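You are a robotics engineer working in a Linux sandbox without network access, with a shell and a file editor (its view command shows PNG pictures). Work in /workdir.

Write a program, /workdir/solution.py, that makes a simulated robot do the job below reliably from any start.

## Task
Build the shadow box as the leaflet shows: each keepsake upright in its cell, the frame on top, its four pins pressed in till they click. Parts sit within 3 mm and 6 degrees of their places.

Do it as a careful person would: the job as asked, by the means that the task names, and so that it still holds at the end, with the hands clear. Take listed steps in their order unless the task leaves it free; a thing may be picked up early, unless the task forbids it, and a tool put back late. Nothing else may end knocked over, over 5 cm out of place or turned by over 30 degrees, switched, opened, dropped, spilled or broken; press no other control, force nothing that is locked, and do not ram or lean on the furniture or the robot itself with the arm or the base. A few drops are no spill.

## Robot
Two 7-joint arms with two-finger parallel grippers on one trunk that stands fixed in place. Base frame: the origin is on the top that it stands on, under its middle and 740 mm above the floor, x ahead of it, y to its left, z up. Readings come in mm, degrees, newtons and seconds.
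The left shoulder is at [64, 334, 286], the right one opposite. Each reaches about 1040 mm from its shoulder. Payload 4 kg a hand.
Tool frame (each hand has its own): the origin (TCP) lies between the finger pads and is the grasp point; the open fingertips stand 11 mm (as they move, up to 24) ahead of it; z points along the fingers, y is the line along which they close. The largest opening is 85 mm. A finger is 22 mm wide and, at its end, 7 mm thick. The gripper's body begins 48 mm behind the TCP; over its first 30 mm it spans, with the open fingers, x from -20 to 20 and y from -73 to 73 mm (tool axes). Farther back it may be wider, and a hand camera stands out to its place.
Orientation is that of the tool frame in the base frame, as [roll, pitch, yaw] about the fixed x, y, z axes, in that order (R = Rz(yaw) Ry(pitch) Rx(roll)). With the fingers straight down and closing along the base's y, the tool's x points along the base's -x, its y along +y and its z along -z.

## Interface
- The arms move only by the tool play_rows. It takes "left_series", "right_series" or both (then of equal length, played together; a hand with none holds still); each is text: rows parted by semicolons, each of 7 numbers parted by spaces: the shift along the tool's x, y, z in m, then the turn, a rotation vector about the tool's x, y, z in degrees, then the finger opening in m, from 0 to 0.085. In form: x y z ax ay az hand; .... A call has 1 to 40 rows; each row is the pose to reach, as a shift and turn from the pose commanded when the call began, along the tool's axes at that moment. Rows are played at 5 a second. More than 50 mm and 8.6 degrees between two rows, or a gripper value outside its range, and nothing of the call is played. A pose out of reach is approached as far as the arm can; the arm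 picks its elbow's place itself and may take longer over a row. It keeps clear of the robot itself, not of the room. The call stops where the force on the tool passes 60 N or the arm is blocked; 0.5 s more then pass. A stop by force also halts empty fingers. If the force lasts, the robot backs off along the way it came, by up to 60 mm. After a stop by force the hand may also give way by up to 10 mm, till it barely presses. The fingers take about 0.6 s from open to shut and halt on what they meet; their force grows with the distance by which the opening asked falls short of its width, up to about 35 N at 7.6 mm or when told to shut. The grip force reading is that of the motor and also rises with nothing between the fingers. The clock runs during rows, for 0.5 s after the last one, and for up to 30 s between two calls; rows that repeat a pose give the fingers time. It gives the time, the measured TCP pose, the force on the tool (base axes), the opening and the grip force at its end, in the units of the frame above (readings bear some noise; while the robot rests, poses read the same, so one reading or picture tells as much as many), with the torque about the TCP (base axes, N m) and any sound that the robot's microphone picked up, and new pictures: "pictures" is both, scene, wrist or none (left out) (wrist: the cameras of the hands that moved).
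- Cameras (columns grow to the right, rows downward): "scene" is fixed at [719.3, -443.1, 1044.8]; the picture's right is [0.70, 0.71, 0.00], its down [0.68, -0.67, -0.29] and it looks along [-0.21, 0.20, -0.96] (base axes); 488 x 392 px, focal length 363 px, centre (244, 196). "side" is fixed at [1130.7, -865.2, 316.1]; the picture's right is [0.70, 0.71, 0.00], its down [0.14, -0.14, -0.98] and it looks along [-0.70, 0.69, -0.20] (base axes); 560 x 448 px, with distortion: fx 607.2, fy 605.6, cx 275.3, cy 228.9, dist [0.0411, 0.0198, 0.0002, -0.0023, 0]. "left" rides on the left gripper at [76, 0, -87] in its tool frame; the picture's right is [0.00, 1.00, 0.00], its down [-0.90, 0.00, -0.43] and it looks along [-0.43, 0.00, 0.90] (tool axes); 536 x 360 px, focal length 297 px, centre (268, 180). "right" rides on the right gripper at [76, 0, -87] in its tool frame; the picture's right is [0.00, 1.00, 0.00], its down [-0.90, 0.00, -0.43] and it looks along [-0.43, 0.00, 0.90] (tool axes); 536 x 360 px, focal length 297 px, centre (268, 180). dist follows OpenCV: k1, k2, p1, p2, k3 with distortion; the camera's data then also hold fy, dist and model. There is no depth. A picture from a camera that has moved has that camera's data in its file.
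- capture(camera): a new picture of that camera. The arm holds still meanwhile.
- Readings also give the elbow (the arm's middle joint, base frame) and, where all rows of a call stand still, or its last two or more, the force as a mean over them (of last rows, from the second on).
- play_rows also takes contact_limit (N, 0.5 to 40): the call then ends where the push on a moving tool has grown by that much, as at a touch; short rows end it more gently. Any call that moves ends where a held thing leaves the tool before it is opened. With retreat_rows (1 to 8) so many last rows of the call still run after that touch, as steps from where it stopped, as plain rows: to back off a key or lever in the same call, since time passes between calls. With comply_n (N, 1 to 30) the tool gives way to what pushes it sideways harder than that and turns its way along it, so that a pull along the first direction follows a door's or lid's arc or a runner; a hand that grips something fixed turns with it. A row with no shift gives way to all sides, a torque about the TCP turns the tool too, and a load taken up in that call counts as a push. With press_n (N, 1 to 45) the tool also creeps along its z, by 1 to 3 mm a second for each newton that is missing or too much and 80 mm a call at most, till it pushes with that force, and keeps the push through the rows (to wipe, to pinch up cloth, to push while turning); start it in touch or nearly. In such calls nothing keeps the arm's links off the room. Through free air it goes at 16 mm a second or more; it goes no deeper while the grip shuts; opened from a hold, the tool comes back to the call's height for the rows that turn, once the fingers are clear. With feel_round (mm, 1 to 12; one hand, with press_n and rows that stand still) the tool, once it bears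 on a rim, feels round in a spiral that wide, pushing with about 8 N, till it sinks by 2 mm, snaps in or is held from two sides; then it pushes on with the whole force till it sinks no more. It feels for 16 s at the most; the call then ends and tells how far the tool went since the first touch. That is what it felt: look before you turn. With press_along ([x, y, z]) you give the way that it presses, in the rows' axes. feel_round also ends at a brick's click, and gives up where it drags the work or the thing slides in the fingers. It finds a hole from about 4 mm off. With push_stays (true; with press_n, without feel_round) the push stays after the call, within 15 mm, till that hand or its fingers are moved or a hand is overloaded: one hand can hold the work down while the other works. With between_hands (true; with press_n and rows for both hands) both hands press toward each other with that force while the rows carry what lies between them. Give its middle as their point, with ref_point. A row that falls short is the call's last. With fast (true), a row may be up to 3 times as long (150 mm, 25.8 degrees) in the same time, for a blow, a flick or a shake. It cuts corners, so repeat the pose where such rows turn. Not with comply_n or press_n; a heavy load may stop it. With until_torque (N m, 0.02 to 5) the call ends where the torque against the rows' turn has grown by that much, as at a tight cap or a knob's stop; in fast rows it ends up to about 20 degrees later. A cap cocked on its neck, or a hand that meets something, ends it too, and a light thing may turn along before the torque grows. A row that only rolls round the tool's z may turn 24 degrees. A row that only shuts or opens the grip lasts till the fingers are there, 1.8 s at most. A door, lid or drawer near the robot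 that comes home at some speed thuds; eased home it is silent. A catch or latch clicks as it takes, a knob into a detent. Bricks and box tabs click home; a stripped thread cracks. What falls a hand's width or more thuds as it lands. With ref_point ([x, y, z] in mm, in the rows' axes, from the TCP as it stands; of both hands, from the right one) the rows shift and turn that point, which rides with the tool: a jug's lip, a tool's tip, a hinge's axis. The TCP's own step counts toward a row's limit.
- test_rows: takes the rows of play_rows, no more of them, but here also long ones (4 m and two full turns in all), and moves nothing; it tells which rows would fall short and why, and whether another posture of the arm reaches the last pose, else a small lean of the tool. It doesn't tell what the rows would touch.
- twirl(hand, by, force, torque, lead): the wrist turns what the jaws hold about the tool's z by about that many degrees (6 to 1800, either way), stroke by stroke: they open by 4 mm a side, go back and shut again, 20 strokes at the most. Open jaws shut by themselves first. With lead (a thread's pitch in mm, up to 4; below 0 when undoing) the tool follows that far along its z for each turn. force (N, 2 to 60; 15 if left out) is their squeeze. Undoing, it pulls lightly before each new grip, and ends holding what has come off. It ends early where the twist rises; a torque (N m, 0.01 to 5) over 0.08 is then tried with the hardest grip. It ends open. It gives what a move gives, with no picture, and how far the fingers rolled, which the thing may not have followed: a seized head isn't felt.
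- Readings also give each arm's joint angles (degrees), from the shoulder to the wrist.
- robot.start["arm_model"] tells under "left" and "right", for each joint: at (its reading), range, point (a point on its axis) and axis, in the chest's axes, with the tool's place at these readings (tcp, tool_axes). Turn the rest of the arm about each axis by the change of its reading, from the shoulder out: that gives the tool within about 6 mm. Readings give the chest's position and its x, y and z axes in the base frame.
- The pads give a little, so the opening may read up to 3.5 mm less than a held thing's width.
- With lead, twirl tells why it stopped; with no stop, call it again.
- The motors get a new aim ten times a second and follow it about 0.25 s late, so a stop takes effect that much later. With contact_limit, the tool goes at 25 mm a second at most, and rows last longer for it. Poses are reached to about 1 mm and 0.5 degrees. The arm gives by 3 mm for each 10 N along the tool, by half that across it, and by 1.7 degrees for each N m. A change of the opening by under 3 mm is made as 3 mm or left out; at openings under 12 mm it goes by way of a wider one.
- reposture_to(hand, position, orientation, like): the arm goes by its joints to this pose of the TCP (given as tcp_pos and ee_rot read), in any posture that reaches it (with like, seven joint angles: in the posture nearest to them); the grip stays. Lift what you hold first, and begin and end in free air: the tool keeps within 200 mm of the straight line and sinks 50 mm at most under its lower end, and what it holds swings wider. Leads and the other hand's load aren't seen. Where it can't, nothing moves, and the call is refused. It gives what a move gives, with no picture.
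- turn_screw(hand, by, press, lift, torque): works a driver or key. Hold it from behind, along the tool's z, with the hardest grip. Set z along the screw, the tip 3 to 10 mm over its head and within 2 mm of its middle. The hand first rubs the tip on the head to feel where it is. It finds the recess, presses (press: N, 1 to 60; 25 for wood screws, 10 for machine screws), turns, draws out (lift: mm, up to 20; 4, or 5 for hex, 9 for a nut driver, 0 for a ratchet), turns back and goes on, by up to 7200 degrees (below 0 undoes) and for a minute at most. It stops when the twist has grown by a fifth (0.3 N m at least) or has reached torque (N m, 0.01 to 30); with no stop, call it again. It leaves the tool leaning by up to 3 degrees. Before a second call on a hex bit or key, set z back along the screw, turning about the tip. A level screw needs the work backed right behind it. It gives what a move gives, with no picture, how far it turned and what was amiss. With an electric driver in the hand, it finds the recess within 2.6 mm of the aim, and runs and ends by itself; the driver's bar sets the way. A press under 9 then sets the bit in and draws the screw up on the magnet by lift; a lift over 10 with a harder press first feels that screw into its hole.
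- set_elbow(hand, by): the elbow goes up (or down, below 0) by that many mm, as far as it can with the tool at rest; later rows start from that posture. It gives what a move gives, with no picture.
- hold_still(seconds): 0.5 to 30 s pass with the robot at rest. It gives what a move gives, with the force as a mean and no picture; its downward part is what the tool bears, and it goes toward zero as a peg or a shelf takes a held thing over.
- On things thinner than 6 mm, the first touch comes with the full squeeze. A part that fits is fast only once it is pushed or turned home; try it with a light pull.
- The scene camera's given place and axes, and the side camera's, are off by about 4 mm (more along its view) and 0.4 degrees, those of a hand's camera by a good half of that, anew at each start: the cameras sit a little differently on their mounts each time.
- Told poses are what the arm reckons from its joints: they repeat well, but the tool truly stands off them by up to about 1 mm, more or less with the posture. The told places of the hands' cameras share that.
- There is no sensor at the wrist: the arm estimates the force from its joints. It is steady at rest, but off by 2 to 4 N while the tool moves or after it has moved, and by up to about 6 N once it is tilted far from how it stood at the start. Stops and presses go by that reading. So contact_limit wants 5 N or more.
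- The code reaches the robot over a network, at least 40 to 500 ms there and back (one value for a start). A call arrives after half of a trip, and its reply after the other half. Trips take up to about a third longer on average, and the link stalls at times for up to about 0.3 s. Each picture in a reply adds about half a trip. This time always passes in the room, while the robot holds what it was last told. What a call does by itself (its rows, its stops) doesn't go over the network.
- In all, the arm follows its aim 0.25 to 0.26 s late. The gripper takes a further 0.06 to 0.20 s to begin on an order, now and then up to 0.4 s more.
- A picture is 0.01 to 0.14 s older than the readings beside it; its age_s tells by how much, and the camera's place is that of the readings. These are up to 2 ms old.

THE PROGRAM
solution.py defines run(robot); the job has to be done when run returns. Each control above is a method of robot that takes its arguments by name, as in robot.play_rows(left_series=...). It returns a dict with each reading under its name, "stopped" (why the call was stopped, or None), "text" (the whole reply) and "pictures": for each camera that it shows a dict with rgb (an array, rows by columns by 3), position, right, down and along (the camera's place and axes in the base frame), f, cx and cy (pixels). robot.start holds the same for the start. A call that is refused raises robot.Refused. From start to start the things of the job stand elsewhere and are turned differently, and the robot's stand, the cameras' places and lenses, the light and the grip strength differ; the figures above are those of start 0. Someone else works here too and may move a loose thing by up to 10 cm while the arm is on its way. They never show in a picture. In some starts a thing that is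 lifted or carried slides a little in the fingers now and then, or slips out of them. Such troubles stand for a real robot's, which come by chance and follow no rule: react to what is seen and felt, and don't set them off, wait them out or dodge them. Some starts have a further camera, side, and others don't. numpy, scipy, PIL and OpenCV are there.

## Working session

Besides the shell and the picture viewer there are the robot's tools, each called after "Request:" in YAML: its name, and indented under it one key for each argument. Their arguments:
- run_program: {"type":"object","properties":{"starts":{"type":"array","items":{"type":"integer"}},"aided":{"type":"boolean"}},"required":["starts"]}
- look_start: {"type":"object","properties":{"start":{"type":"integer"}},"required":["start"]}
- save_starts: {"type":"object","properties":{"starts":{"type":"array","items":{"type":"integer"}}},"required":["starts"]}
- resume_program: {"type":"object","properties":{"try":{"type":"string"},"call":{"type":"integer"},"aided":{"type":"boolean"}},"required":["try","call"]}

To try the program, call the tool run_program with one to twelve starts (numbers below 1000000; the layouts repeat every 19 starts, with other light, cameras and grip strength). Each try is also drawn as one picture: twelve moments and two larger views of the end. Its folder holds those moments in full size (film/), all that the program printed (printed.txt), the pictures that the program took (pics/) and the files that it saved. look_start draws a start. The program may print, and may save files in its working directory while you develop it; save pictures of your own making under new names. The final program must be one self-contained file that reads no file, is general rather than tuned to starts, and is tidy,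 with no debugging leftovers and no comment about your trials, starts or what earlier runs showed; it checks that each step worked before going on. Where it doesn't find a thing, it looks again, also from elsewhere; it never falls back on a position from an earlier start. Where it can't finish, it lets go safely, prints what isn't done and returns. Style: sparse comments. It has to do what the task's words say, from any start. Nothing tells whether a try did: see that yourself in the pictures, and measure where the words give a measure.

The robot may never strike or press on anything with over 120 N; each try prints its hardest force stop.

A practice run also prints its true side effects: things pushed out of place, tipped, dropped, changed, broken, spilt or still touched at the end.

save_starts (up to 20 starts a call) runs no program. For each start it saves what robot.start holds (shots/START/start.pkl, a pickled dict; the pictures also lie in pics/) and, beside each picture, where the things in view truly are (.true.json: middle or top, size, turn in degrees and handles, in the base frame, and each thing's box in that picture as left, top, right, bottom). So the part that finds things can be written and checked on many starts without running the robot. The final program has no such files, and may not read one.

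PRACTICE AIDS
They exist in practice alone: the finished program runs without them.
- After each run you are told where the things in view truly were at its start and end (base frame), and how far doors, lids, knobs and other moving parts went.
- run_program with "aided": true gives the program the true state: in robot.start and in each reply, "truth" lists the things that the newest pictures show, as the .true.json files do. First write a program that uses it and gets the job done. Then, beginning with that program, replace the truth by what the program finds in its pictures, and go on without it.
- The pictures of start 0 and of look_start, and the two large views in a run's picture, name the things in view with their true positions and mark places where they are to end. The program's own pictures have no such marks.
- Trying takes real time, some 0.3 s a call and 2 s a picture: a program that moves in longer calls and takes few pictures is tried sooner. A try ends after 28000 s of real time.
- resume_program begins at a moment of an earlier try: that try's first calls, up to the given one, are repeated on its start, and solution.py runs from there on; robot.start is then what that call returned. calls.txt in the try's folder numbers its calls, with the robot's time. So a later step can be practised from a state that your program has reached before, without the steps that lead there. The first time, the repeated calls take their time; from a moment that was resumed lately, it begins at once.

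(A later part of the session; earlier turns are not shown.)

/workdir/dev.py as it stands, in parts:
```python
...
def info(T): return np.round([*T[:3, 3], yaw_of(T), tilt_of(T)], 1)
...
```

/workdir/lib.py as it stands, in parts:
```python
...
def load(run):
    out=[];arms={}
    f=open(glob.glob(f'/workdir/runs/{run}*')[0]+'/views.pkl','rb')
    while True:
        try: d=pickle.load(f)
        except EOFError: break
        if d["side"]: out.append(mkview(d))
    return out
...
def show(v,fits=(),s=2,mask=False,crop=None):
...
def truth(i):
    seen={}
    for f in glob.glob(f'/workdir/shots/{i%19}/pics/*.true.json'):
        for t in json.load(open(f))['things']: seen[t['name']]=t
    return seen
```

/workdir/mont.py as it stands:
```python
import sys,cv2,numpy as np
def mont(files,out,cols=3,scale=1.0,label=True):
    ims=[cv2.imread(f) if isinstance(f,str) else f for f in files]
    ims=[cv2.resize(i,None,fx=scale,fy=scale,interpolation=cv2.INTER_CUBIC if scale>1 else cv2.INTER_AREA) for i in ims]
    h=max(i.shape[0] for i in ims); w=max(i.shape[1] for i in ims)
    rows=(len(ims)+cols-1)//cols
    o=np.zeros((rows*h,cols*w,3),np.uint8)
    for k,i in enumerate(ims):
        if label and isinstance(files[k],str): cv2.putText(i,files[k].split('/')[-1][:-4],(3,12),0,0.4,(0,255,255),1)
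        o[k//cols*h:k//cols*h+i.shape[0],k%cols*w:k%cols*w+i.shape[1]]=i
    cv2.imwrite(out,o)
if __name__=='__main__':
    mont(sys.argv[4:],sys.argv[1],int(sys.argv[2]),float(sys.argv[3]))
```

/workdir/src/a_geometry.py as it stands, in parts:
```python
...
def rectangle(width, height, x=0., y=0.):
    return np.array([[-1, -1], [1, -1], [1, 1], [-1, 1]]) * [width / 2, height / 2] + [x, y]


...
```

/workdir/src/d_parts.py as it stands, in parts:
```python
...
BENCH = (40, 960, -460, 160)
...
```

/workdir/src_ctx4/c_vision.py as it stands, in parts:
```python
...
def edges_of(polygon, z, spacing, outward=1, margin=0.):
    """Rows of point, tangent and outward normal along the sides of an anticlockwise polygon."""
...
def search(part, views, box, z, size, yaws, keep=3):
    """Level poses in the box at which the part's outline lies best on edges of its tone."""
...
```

```bash
cd /workdir; cut -c1-190 runs/034_start4/log.txt | sed -n 29,85p | grep -v "^    #\|case moved"; echo; cut -c1-190 runs/034_start9/log.txt | sed -n 26,40p
```

```text
    cp 18 call 41
STEP a long divider 89.50
dividers []
dividers []
dividers [(157, array([ 735.2, -250.9,   30. ,   -1. ,    0. ]))]
dividers [(181, array([ 733.5, -284.7,   30. ,   -1. ,    0. ]))]
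  seen [ 1.86  0.1   0.01  0.   -0.01  0.16] 0.48 35.25
SETBACK a long divider it is no longer where it was
   recover at [ 741.2 -285.1   71.9] err [ 0.4  0.2 -0.   0.   0.1 -0.1] F [-0.3 -1.8 -2. ] w 17.60  
STEP a long divider 126.20
dividers []
dividers []
dividers [(157, array([ 735.1, -250.7,   30. ,   -1. ,    0. ])), (181, array([ 733.9, -283.6,   30. ,   -0.9,    0. ]))]
  seen [ 1.48 -0.54  0.01  0.   -0.01 -0.12] 0.54 40.10
   gripped at [ 742.6 -284.6   41.6] err [-0.   0.3  0.1 -0.   0.1 -0.1] F [-0.3  0.9  0.5] w 2.90  
   on wall 0.1 at [ 500.4 -206.9   73.8] err [ 0.6  0.1  0.2 -0.   0.1  0.1] F [-1.3 -0.4  1.1] w 2.90 stopped in row 9 (right hand): the force on the tool changed by as muc 
   rocked -0.7 at [ 500.9 -205.8   73.1] err [ 2.2 -1.  -2.7  0.1  0.9 -0. ] F [-1.5 -0.9  4.9] w 2.90  
   eased -0.8 at [ 500.5 -204.9   73. ] err [-0.2 -0.9 -0.7  0.   0.1 -0. ] F [-1.3 -1.   3.3] w 2.90  
  in hand [ 0.47 -0.12 -0.01 -0.    0.   -0.17] 0.91 29.00 2.90
   entered at [ 500.  -259.9   69.2] err [ 0.3 -0.8  0.  -0.1  0.   0. ] F [-0.6 -0.5 -1.9] w 2.90  
   down -0.0 at [ 500.2 -260.7   43. ] err [ 1.1 -0.8 -1.5 -0.1  0.2  0. ] F [-0.8 -0.6  5. ] w 2.90  
    cp 17 call 80
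STEP a long divider 185.70
dividers [(181, array([ 489.7, -257.9,   30. ,    0.6,    0.1]))]
  seen [ 0.38 -2.54  0.    0.08 -0.01  0.  ] 0.64 46.43
   gripped at [ 497.3 -260.    41.5] err [-0.1 -0.4  0.1  0.   0.3  0.1] F [0.  1.  0.7] w 2.90  
   on wall -2.5 at [ 501.8 -365.4   71.2] err [ 0.5 -0.5  0.1 -0.1  0.2 -0.1] F [-1.5  1.2  1.2] w 2.90 stopped in row 11 (right hand): the force on the tool changed by as mu 
   rocked -3.4 at [ 502.5 -366.    70.4] err [ 2.2  0.1 -2.7 -0.   0.8  0.1] F [-1.9 -0.5  4.2] w 2.90  
   eased -3.4 at [ 502.2 -366.4   70.4] err [-0.   0.4 -0.8 -0.   0.  -0. ] F [-2.3  0.4 -0.8] w 2.90  
  in hand [-2.7  -0.19 -0.01 -0.    0.   -0.1 ] 0.81 25.00 2.90
   entered at [ 504.1 -309.7   68.9] err [ 1.4  0.5 -2.2 -0.   0.8  0.3] F [-2.7  0.1  5.3] w 2.90  
   on wall 0.2 at [ 504.7 -364.    70.6] err [ 0.4 -0.7  0.1  0.2 -0.2 -0.1] F [-0.7  0.   0.3] w 2.90 stopped in row 9 (right hand): the force on the tool changed by as muc 
   rocked -0.9 at [ 505.2 -364.8   69.7] err [ 2.   0.1 -2.6 -0.1  1.1 -0.2] F [-1.8 -0.1  3.7] w 2.90  
   eased -0.9 at [ 505.1 -364.7   69.7] err [ 0.2 -0.1 -0.7  0.   0.1 -0.1] F [ 0.4 -0.6  2.9] w 2.90  
  in hand [-2.65  0.01 -0.01 -0.    0.   -0.01] 0.79 23.00 2.90

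STEP finding the kit 76.30
board [ 249.6 -175.5    8.     0.1    0. ] 0.88 217.19
rack [ 390. -175.   20.]
    cp 18 call 41
STEP a long divider 76.30
    #14 find_divider/look_at r call 43
dividers []
    #15 find_divider/look_at r call 45
dividers []
    #16 find_divider/look_at r call 47
dividers []
    #17 find_divider/look_at r call 49
dividers []
SETBACK a long divider it is not to be seen
   recover at [ 389.3 -219.   232.4] err [-0.1  0.1 -0.1  0.1 -0.  -0.1] F [ 0.1 -1.5  2.6] w 85.20  
```

```bash
cd /workdir && grep -H "^rack" runs/034_*/log.txt | cut -c6-60; cat > t7.py <<'E'
from lib import *
import sys
class Rack(Divider):
    def outline(self, eye, reach):
        return np.vstack([edges_of(rectangle(150, 7, 0, y), 0, 4) for y in (-49.5, -16.5, 16.5, 49.5)])
for s in (3,4,5,6,8,9,12,13,14,15,18,19):
    vs=load(f'034_start{s}')
    g=search(Rack(1),vs[2:4],BENCH,22,2.,range(-90,90,3),3)
    print(s,[info(T)[[0,1,3]] for T in g], truth(s)['long divider']['centre'][:2])
    if s in (4,9): mont([show(v) for v in vs[2:4]],f'v/r{s}.png',2)
E
python3 t7.py; python3 -c "
import cv2,numpy as np
cv2.imwrite('v/a.png',np.vstack([cv2.imread('v/r4.png'),cv2.imread('v/r9.png')]))"
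```

```text
034_start12/log.txt:rack [ 745. -270.   20.]
034_start13/log.txt:rack [ 750. -277.   20.]
034_start14/log.txt:rack [ 739. -258.   20.]
034_start15/log.txt:rack [ 734. -279.   20.]
034_start18/log.txt:rack [ 746. -260.   20.]
034_start19/log.txt:rack [ 754. -272.   20.]
034_start3/log.txt:rack [ 759. -274.   20.]
034_start4/log.txt:rack [ 570. -259.   20.]
034_start5/log.txt:rack [ 763. -274.   20.]
034_start6/log.txt:rack [ 798. -310.   20.]
034_start8/log.txt:rack [ 741. -278.   20.]
034_start9/log.txt:rack [ 390. -175.   20.]
3 [array([ 762., -294.,    0.]), array([ 734., -296.,    0.]), array([ 748., -296.,    0.])] [747.0, -310.0]
4 [array([ 750., -268.,    0.]), array([ 736., -268.,    0.]), array([ 722., -268.,    0.])] [736.0, -285.0]
5 [array([ 736., -278.,    0.]), array([ 750., -278.,    0.]), array([ 766., -276.,    0.])] [750.0, -295.0]
6 [array([ 802., -282.,    0.]), array([ 786., -282.,    0.]), array([ 772., -282.,    0.])] [785.0, -298.0]
8 [array([ 752., -278.,    0.]), array([ 738., -278.,    0.]), array([ 724., -278.,    0.])] [737.0, -297.0]
9 [array([ 768., -268.,    3.]), array([ 754., -268.,    3.]), array([ 740., -268.,    3.])] [754.0, -286.0]
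12 [array([ 762., -286.,    0.]), array([ 748., -286.,    0.]), array([ 734., -286.,    0.])] [746.0, -306.0]
13 [array([ 750., -280.,    3.]), array([ 736., -280.,    3.]), array([ 764., -280.,    3.])] [750.0, -298.0]
14 [array([ 734., -276.,    0.]), array([ 764., -276.,    0.]), array([ 750., -276.,    0.])] [748.0, -293.0]
15 [array([ 736., -266.,   -3.]), array([ 754., -268.,   -3.]), array([ 722., -266.,   -3.])] [737.0, -281.0]
18 [array([ 742., -296.,    3.]), array([ 728., -296.,    3.]), array([ 762., -294.,    3.])] [747.0, -313.0]
19 [array([ 746., -290.,    0.]), array([ 728., -290.,    0.]), array([ 760., -290.,    0.])] [746.0, -307.0]
```

View /workdir/v/a.png

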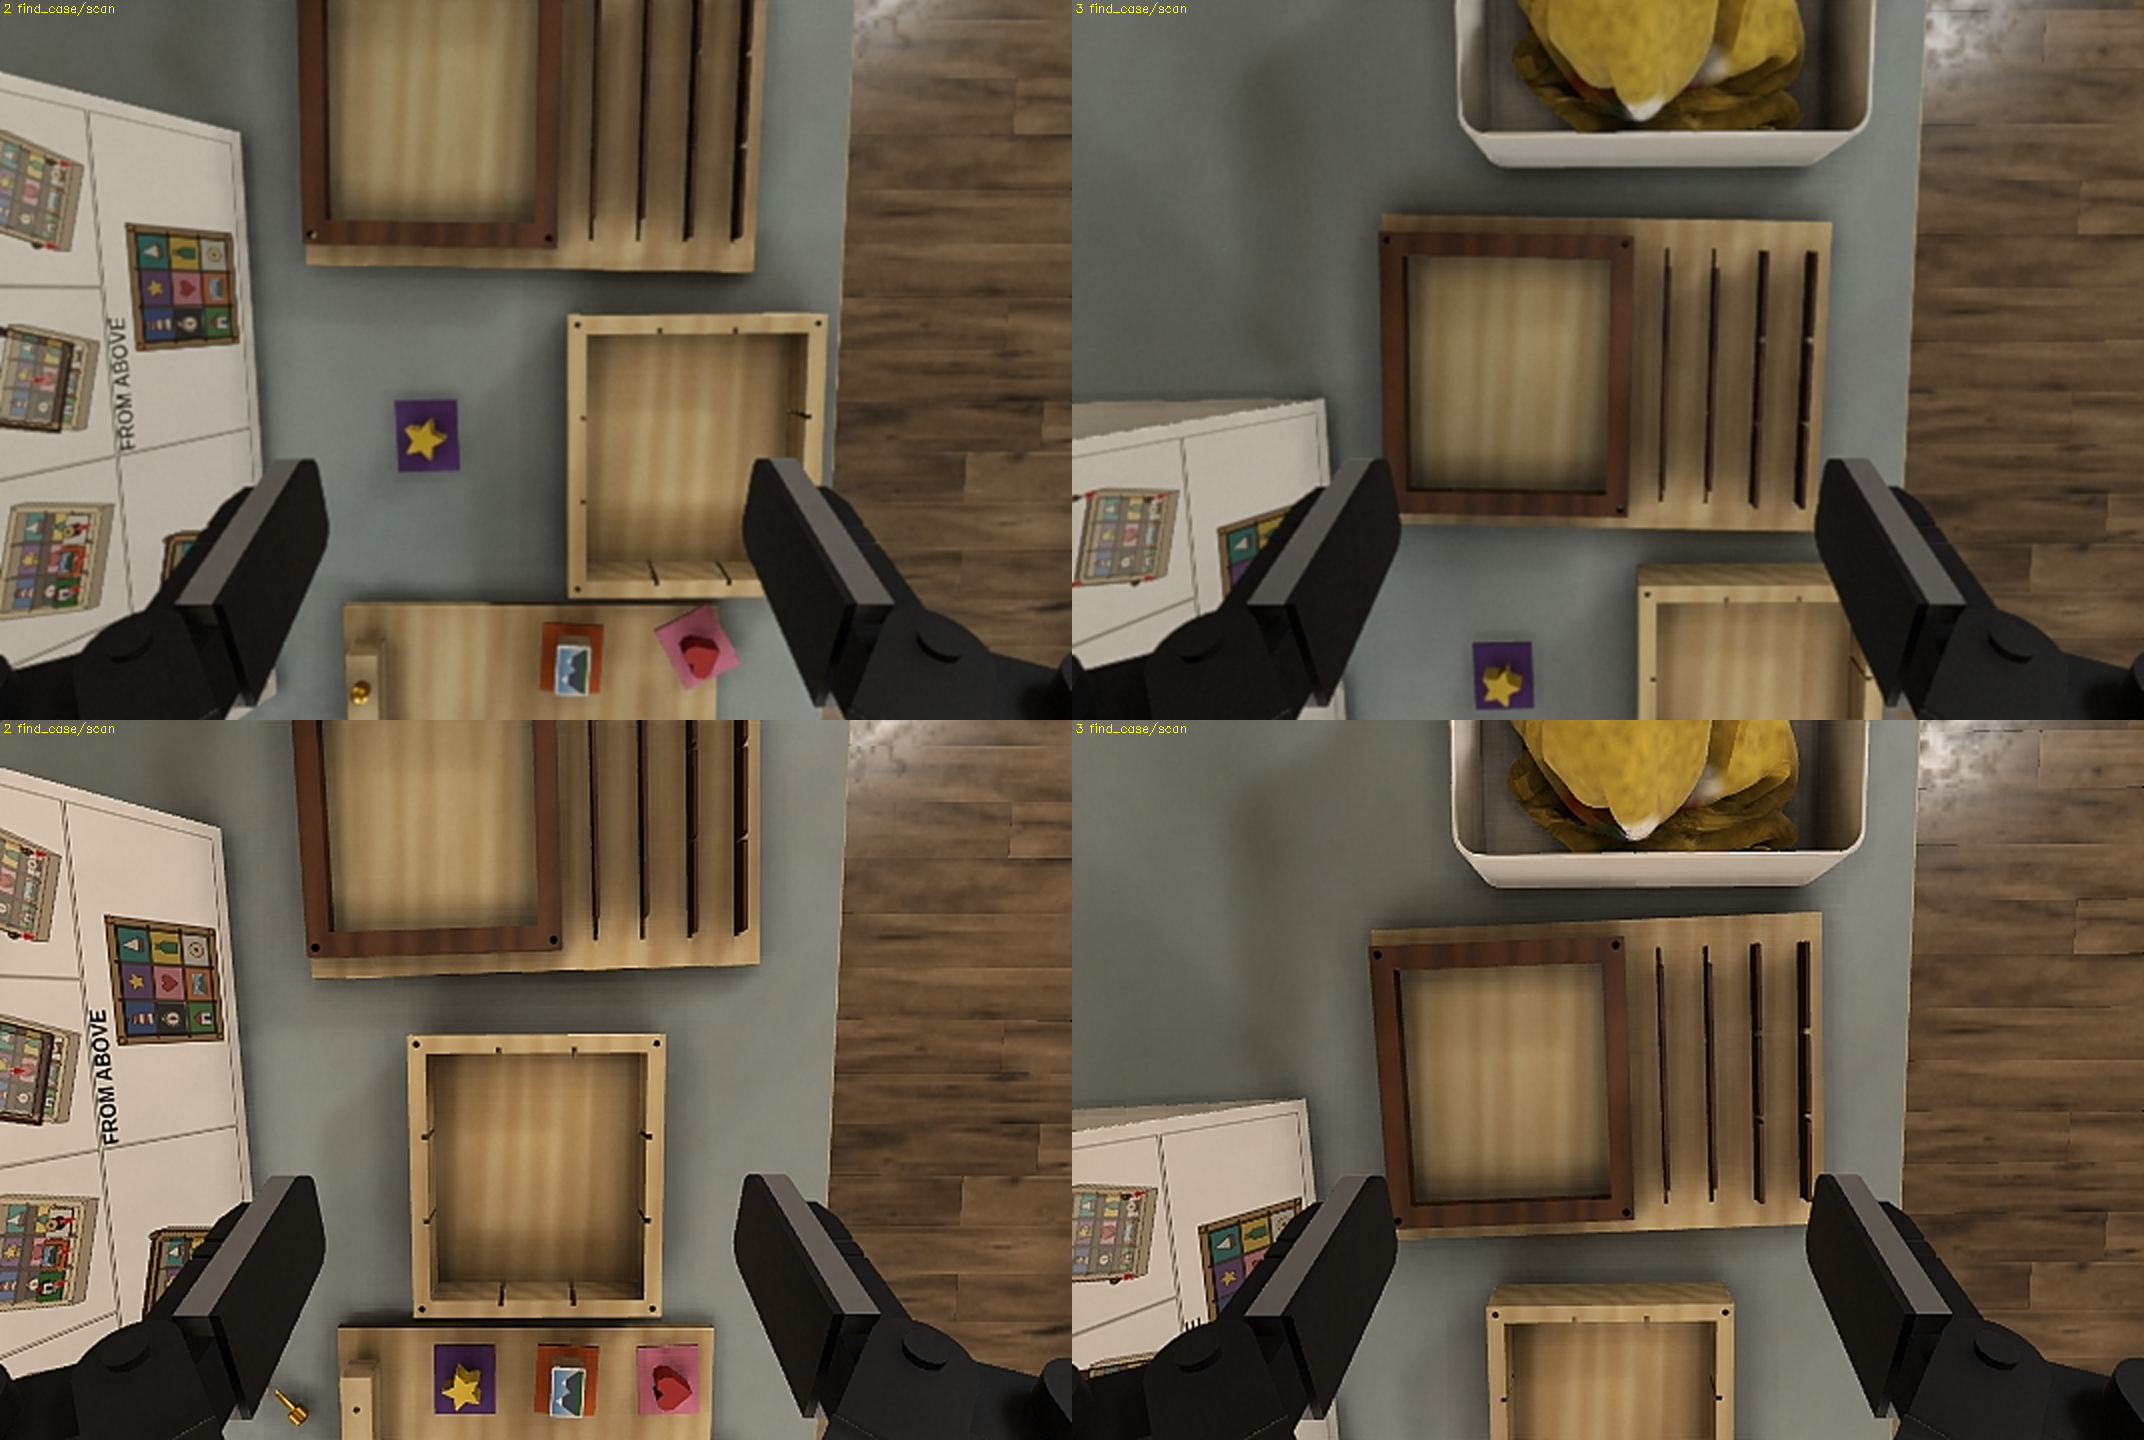

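```bash
cd /workdir && cut -c1-120 runs/034_start4/log.txt | sed -n 76,125p | grep  "in hand\|entered\|wall\|eased\|fit_div"; echo; for s in 3 5 6 8 13 14 19; do grep -h -A1 "fit_divider/hover" runs/034_start$s/log.txt | grep "in hand" | awk '{gsub(/\[/,"[ "); printf "%s ", $4}'; grep -h "^   down .* err" runs/034_start$s/log.txt | head -5 | awk '{printf "d%s ", $2}'; echo; done
```

```text
  in hand [-2.7  -0.19 -0.01 -0.    0.   -0.1 ] 0.81 25.00 2.90
   entered at [ 504.1 -309.7   68.9] err [ 1.4  0.5 -2.2 -0.   0.8  0.3] F [-2.7  0.1  5.3] w 2.90  
   on wall 0.2 at [ 504.7 -364.    70.6] err [ 0.4 -0.7  0.1  0.2 -0.2 -0.1] F [-0.7  0.   0.3] w 2.90 stopped in row 9 
   eased -0.9 at [ 505.1 -364.7   69.7] err [ 0.2 -0.1 -0.7  0.   0.1 -0.1] F [ 0.4 -0.6  2.9] w 2.90  
    #30 fit_divider/hover r call 108
  in hand [-2.65  0.01 -0.01 -0.    0.   -0.01] 0.79 23.00 2.90
   entered at [ 507.7 -310.6   68.8] err [ 1.9  0.4 -2.   0.1  0.5 -0.3] F [-1.7  0.6  3. ] w 2.90  
   on wall -0.1 at [ 507.4 -363.9   69.6] err [ 0.4 -0.3  0.2  0.2 -0.1 -0.3] F [-0.8 -1.   0.7] w 2.90 stopped in row 1
   eased -1.0 at [ 509.1 -364.4   68.9] err [ 0.5  0.  -0.6 -0.   0.   0. ] F [-1.  -0.1  1.2] w 2.90  
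    #32 fit_divider/hover r call 119
  in hand [-1.47 -0.1  -0.01  0.    0.    0.06] 0.86 25.00 2.90
   entered at [ 508.1 -307.7   67.1] err [ 1.4 -0.4 -1.8 -0.3  0.8  0.2] F [-3.4  0.5  3.3] w 2.90  
   on wall -0.1 at [ 509.6 -363.8   68.8] err [ 0.6  0.2  0.2 -0.1 -0.2 -0.2] F [-1.9 -0.7  0.8] w 2.90 stopped in row 9
   eased -1.2 at [ 511.1 -363.9   68. ] err [ 0.6  0.  -0.5  0.   0.   0. ] F [-0.8  1.   0.5] w 2.90  
    #34 fit_divider/hover r call 130
  in hand [-1.74 -0.08 -0.01  0.    0.    0.05] 0.86 24.00 2.90
   entered at [ 510.6 -309.2   66.9] err [ 2.1  0.1 -2.3  0.1  0.7 -0.5] F [-0.4 -0.4  2. ] w 2.90  
   on wall -0.0 at [ 511.9 -363.7   68. ] err [ 1.   0.5  0.4 -0.1  0.   0.1] F [-0.9 -0.7 -0.6] w 2.90 stopped in row 1
   eased -0.9 at [ 511.4 -363.6   67.3] err [ 0.1  0.  -0.7 -0.   0.  -0. ] F [-2.8 -0.3  1.5] w 2.90  
    #36 fit_divider/hover r call 141
  in hand [-0.5   0.02 -0.    0.    0.   -0.01] 0.89 24.00 2.90
   entered at [ 511.3 -307.2   65.8] err [ 1.8  0.3 -1.9  0.1  0.5 -0.1] F [-1.9  1.   2. ] w 2.90  
   on wall -0.1 at [ 512.9 -362.6   67.2] err [0.9 0.  0.4 0.  0.  0.1] F [-0.6 -0.5 -0.9] w 2.90 stopped in row 10 (rig
   eased -1.4 at [ 513.1 -362.1   66.1] err [ 0.4  0.1 -0.6  0.  -0.  -0. ] F [-1.4 -0.8  1.1] w 2.90  
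    #38 fit_divider/hover r call 152
  in hand [-0.74  0.06 -0.    0.    0.   -0.04] 0.85 23.00 2.90
   entered at [ 512.4 -308.3   64.9] err [ 2.1  0.  -2.2  0.1  0.9 -0.1] F [-3.1 -1.8  1.8] w 2.90  

2.59 1.72 0.75 1.09 d0.1 d-0.2 d-0.1 d0.1 d0 
-0.16 -0.56 0.11 -0.22 -1.62 d-0.0 d0.1 d0.1 d0.0 d0 
-1.58 -1.47 -1.38 -1.55 d-0.1 d0.1 d0.3 d-0.0 d0 
1.68 1.18 1.35 0.85 d0.1 d-0.0 d-0.3 d-0.2 d0 
0.75 0.56 0.09 -0.56 d0.0 d-0.0 d-0.0 d-0.2 d0 
-0.75 -0.69 -0.28 -1.15 d-0.0 d-0.0 d-0.1 d0.1 d0 
2.51 1.81 1.6 0.96 d-0.0 d-0.0 d-0.1 d-0.2 d0 
```

```bash
cd /workdir && grep -A22 "STEP the compass" runs/034_start3/log.txt | cut -c1-150 | head -48; echo ======; grep -A16 "STEP the boat" runs/034_start8/log.txt | cut -c1-220 | head -24; echo =====;  grep -A14 "STEP the boat" runs/034_start19/log.txt | cut -c1-220 | head -16; echo =====; grep -A20 "STEP the lighthouse" runs/034_start13/log.txt | cut -c1-170 | head -22
```

```text
STEP the compass 444.00
  located [  82.6 -130.3    8.3 -132.1    1.8] 0.21
    #45 <genexpr>/scan r call 219
board [ 220.9 -166.8    7.9    3.5    0. ] 0.76 119.67
  located [  82.1 -130.     8.2 -132.1    1.8] 0.26
  plan left 2.67 0.00 26
    #46 take_tile l call 225
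  seen [  82.9 -129.5    7.7   44.    10.5] 0.34 0.36 0.94
  plan left 2.40 0.25 26
    #47 take_tile l call 228
  seen [  83.  -129.1    7.4 -136.1   10.5] 0.37 0.39 0.93
  plan left 2.40 0.25 26
    #48 take_tile l call 231
  seen [  83.  -129.2    7.8 -136.1   10.5] 0.35 0.38 0.93
   gripped at [  80.4 -131.6   37.7] err [-0.5 -0.4 -0.3 -0.4  0.1  0.2] F [ 0.1  1.5 -0.1] w 25.50  
    #49 set_tile/hover l call 237
  in hand [ 0.1   0.49  0.13 -0.83  0.37  0.1 ] 0.71 29.30 25.50
  case moved [ 0.31 -0.3  -0.02  0.03] 0.88 98.02 [0.05 0.04 0.03]
   entered at [ 389.2 -222.7   57.2] err [-0.6 -0.   0.  -0.1 -0.3  0.1] F [-0.1  0.1 -0.9] w 25.50  
   down 17 at [ 388.9 -222.2   54.8] err [-0.2 -0.3 -0.2 -0.1 -0.3  0.1] F [ 0.2  0.3 -0.8] w 25.50  
    #50 seated/look_at l call 244
  case moved [-0.82  0.82 -0.4  -0.37] 0.99 90.68 [0.04 0.07 0.04]
  seated [0.23 0.09 2.52] 0.37 0.40 0.79
--
STEP the compass 508.90
    #51 <genexpr>/scan r call 252
board [ 220.7 -166.6    7.9    3.5    0. ] 0.79 124.36
  located [ 502.6 -165.9   38.2 -177.     2.7] 0.19
    #52 <genexpr>/scan r call 255
  located [ 389.1 -219.5   36.6 -176.     0.3] 0.37
  plan right 1.52 0.00 26
    #53 take_tile r call 258
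  seen [ 385.3 -172.5   37.2 -176.4    1.2] 0.22 0.22 0.99
SETBACK the compass it is no longer where it was
   recover at [ 388.3 -219.3  100.8] err [ 0.1 -0.6  0.5  0.   0.1  0.1] F [-0.3  0.6  1.9] w 70.50  
STEP the compass 537.70
    #54 <genexpr>/scan r call 263
board [ 220.2 -166.6    8.     3.5    0. ] 0.82 130.37
  located [ 385.6 -172.8   38.6    3.7    0.3] 0.25
    #55 <genexpr>/scan r call 266
  located [ 385.6 -172.9   38.5    3.6    0.3] 0.23
    #56 <genexpr>/scan r call 269
  located [562.5  61.8  36.4 -84.    0.4] 0.13
    #57 <genexpr>/scan r call 272
  located [806.1 -60.1  35.9  89.8   0.5] 0.08
    #58 <genexpr>/scan l call 278
  located [ 388.7 -182.     7.8   93.7    1.3] 0.22
    #59 <genexpr>/scan l call 281
======
STEP the boat 367.70
  located [ 153.8 -320.2    8.9  -69.     0.9] 0.67
  plan left 3.67 1.00 25.60
    #40 take_tile l call 188
  seen [ 136.  -324.     9.   -62.7   13.9] 0.68 0.75 0.91
  test_rows left hand would fall short: row 2, 3 (row 2: the arm would meet the robot's body; short by 17.0 mm and 7.0 degrees; another posture of the arm reaches the last pose)
  test_rows left hand would fall short: row 3, 4 (row 3: the arm would meet the robot's body; short by 16.0 mm and 0.0 degrees; another posture of the arm reaches the last pose)
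  test_rows left hand would fall short: row 3, 4, 5, 6, 7, 8, 9, 10 (row 3: the arm would meet the robot's body; short by 1.0 mm and 8.0 degrees; another posture of the arm reaches the last pose)
  plan left 14.00 4.00 25.60
    #41 take_tile l call 194
  seen [ 135.7 -324.2    9.8  -62.5   13.9] 0.62 0.66 0.93
   gripped at [ 143.9 -326.7   36.5] err [-0.1  0.4 -0.1  0.3  0.   0.1] F [ 0.2 -1.5  0.5] w 25.90  
SETBACK the boat it did not come up
   recover at [ 143.9 -326.6   40. ] err [ 0.  0.  0.  0. -0.  0.] F [-0.2 -0.9 -0.3] w 25.90  ['left hand out of reach, approached as far as the arm can: row 2 (row 2: the arm would meet']
STEP the boat 397.80
SETBACK the boat the left hand did not get where it was sent
   recover at [ 143.8 -325.9   37.6] err [ 0.  0.  0. -0.  0. -0.] F [ 1.8 -0.3 -0.6] w 30.70  ['left hand out of reach, approached as far as the arm can: row 1 (row 1: the arm would meet']
STEP the boat 401.10
SETBACK the boat the left hand did not get where it was sent
   recover at [ 143.8 -325.7   38.6] err [-0.  0.  0. -0.  0. -0.] F [ 2.6  0.  -0.4] w 35.50  ['left hand out of reach, approached as far as the arm can: row 1 (row 1: the arm would meet']
STEP the boat 404.20
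SETBACK the boat the left hand did not get where it was sent
   recover at [ 143.8 -325.7   38.5] err [ 0.  0.  0. -0.  0. -0.] F [ 2.5 -0.1 -0.8] w 40.70  ['left hand out of reach, approached as far as the arm can: row 1 (row 1: the arm would meet']
STEP the boat 407.10
=====
STEP the boat 452.20
  located [ 132.6 -332.3    8.9  112.5    0.7] 0.67
  plan left 4.97 1.00 25.60
    #44 take_tile l call 222
  seen [ 132.5 -329.3    8.9  111.8   14.2] 0.70 0.78 0.90
  plan left 5.53 1.00 25.60
    #45 take_tile l call 225
  seen [ 133.9 -329.     9.5  111.4   14.4] 0.84 0.90 0.93
   gripped at [ 148.6 -331.8   39.6] err [ 0.1  0.5 -0.1 -0.1  0.2  0. ] F [ 0.5 -1.6  2.7] w 25.80  
    #46 set_tile/hover l call 231
  in hand [  0.15  -4.95  -0.53 -17.56   0.51  -1.63] 0.91 30.98 25.80
  case moved [ 0.13  0.75  0.54 -0.31] 0.95 67.50 [0.06 0.18 0.07]
   entered at [ 479.8 -108.3   69.9] err [ 0. -0.  0. -0. -0.  0.] F [ 1.3 -2.8  3.1] w 25.80  ['left hand out of reach, approached as far as the arm can: row 4 (row 4: joint 4, 6 at its ']
SETBACK the boat the left hand did not get where it was sent
   recover at [ 481.1 -108.6   72.2] err [ 0.  0. -0. -0. -0. -0.] F [ 0.7 -0.9  0.4] w 25.80  ['left hand out of reach, approached as far as the arm can: row 1 (row 1: joint 4, 6 at its ']
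STEP the boat 498.10
=====
STEP the lighthouse 252.30
  located [ 246.5 -203.2    8.7   -3.     0.6] 0.74
  plan left 0.80 0.00 19
    #31 take_tile l call 141
  seen [ 221.8 -208.3    9.8    1.7    0.3] 0.88 0.89 0.99
  plan left 0.50 0.00 19
    #32 take_tile l call 144
  seen [ 221.9 -208.5    9.9    1.6    0.1] 0.91 0.91 1.00
   gripped at [ 222.5 -210.7   36.8] err [-0.7 -0.5  0.3 -0.  -0.3  0.2] F [-1.1  0.4 -0.2] w 17.60  
    #33 set_tile/hover l call 150
  in hand [-0.15 -0.92  0.16 -0.97  0.91  1.44] 1.00 43.00 17.60
  case moved [ 0.17 -1.84 -0.66  0.13] 0.97 67.00 [0.06 0.15 0.07]
   entered at [ 383.8 -139.    53.7] err [-1.  -0.4  0.7 -0.1 -0.   0.1] F [-1.2  1.6 -0.7] w 17.60  
   down 0 at [ 384.  -139.5   35.3] err [-0.5 -0.6  0.6 -0.1 -0.   0.1] F [0.3 1.4 0.8] w 17.60  
    #34 seated/look_at l call 157
  case moved [-1.66  2.32  0.36  0.84] 0.90 66.59 [0.21 0.12 0.04]
  seated [-0. -0. -0.] 0.00 0.06 0.08
SETBACK the lighthouse it does not lie in its cell
   recover at [383.2 -83.6  68.5] err [-0.4  0.3  0.7 -0.1  0.2 -0.1] F [ 0.1 -0.3 -0.4] w 85.20  
STEP the lighthouse 296.00
    #35 <genexpr>/scan r call 165
board [ 218.5 -175.3    7.9    4.8    0. ] 0.68 101.10
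```

```bash
cd /workdir && awk '$1>=152 && $1<=163' runs/034_start13/trace.txt | cut -c1-260; echo; awk '$1>=232 && $1<=238' runs/034_start19/trace.txt | cut -c1-620; cat > t8.py <<'E'
from lib import *
import sys
ims=[]
for a in sys.argv[2:]:
    r,ks=a.split(':'); vs=load(r)
    ims+=[show(vs[int(k)],s=1) for k in ks.split(',')]
mont(ims,'v/a.png',int(sys.argv[1]))
E
rm v/a.png; python3 t8.py 3 034_start13:33,34 034_start3:46,48,49,50
```

```text
152 285.1 left at [ 383.8 -139.    53.7] rot [-179.2, 1.0, -87.4] q [ 42.   53.7 -27.   76.6  27.4  56.7  12.5] F [-1.2  1.6 -0.7] w 17.6 []
153 287.1 left at [ 384.  -139.5   35.3] rot [-179.2, 1.0, -87.4] q [ 42.4  55.2 -26.3  77.1  28.   54.6  12. ] F [0.3 1.4 0.8] w 17.6 []
154 288.4 left at [ 384.5 -139.3   35.4] rot [-179.1, 1.0, -87.3] q [ 42.4  55.2 -26.2  77.1  28.1  54.6  11.9] F [1.  1.9 0.4] w 22.8 []
155 291.4 left at [ 383.3 -139.6   78.6] rot [-179.2, 1.0, -87.4] q [ 41.9  51.7 -27.5  75.6  26.3  59.5  13.3] F [-2.1 -0.3  0.7] w 22.8 []
156 293.1 left at [383.2 -83.6  68.5] rot [179.8, -20.2, -89.8] q [ 19.3  45.4 -37.3 104.7  28.2  24.1  21.1] F [ 0.1 -0.3 -0.4] w 85.2 []
158 294.4 left at [383.  -83.7  68.3] rot [179.8, -20.2, -89.8] q [ 19.3  45.4 -37.3 104.7  28.2  24.1  21.1] F [ 0.1 -0.3 -0.5] w 85.2 []
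159 296.0 left at [383.4 -83.   93.5] rot [179.9, -20.1, -89.8] q [ 17.6  43.1 -40.  103.8  26.5  27.8  22.1] F [-2.7  1.5 -3.3] w 85.2 []
160 298.4 left at [329.6 -79.6 329. ] rot [-179.8, -0.1, -60.0] q [ 36.7  28.7 -35.1  69.6  16.3  86.3  -9.4] F [-0.9 -0.4  0.3] w 85.2 []
161 301.9 left at [330.6 298.9 379.6] rot [180.0, 0.1, -0.3] q [-3.6 -5.4 -8.5 98.2 -0.9 87.3 -4.6] F [-2.5 -1.  -0.8] w 85.2 []
162 306.0 right at [ 329.8 -180.9  329.8] rot [179.8, -20.0, -0.1] q [-44.8 -27.9 -52.1 114.4 -20.9  64.1  -1.8] F [2.  0.6 1.8] w 16.0 []
163 307.6 right at [ 329.5 -180.1  329.9] rot [179.8, -20.0, -0.2] q [-44.8 -28.  -52.2 114.3 -21.   64.2  -2. ] F [2.7 1.4 0.9] w 16.0 []

232 487.4 left at [ 482.5 -109.2   75.1] rot [173.0, 23.3, -81.5] q [ 48.8  83.9 -21.6   2.2  28.2 117.5  32.3] F [ 1.3 -1.8 -0.4] w 25.8 ['left hand out of reach, approached as far as the arm can: row 4 (row 4: joint 4, 6 at its end (1 is at the shoulder); short by 2.0 mm and 7.0 degrees)']
233 489.0 left at [ 479.8 -108.3   69.9] rot [173.8, 24.6, -81.6] q [ 49.5  84.5 -22.8   2.3  30.7 117.6  32.1] F [ 1.3 -2.8  3.1] w 25.8 ['left hand out of reach, approached as far as the arm can: row 4 (row 4: joint 4, 6 at its end (1 is at the shoulder); short by 2.0 mm and 4.0 degrees)']
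234 490.4 left at [ 481.  -108.5   71.8] rot [174.0, 24.5, -81.6] q [ 49.5  84.4 -22.7   2.1  30.7 117.6  32.2] F [ 0.5 -0.7  0.6] w 25.8 ['left hand out of reach, approached as far as the arm can: row 3 (row 3: joint 4, 6 at its end (1 is at the shoulder); short by 5.0 mm and 0.0 degrees)']
235 491.4 left at [ 481.1 -108.6   72.2] rot [174.0, 24.4, -81.6] q [ 49.5  84.3 -22.7   2.1  30.7 117.6  32.2] F [ 0.7 -0.9  0.4] w 25.8 ['left hand out of reach, approached as far as the arm can: row 1 (row 1: joint 4, 6 at its end (1 is at the shoulder); short by 9.0 mm and 6.0 degrees)']
236 492.4 left at [ 481.9 -109.3   75.2] rot [174.3, 24.2, -81.5] q [ 49.3  83.6 -22.8   3.3  30.6 116.9  31.8] F [-0.6 -1.7  0.7] w 25.8 ['left hand out of reach, approached as far as the arm can: row 1 (row 1: joint 4, 6 at its end (1 is at the shoulder); short by 17.0 mm and 0.0 degrees)']
237 495.2 left at [ 468.3 -119.9   72.4] rot [175.4, 24.4, -76.8] q [ 50.7  84.6 -23.    1.2  29.9 118.2  26.6] F [1.5 0.1 2.9] w 25.8 ['left hand out of reach, approached as far as the arm can: row 10 (row 10: joint 4, 6 at its end (1 is at the shoulder); short by 3.0 mm and 1.0 degrees)']
238 496.8 left at [ 468.4 -120.4   71.6] rot [175.6, 24.3, -76.5] q [ 50.7  84.7 -23.    1.2  29.8 118.   26.3] F [ 2.  -2.4  0.3] w 30.8 []
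```

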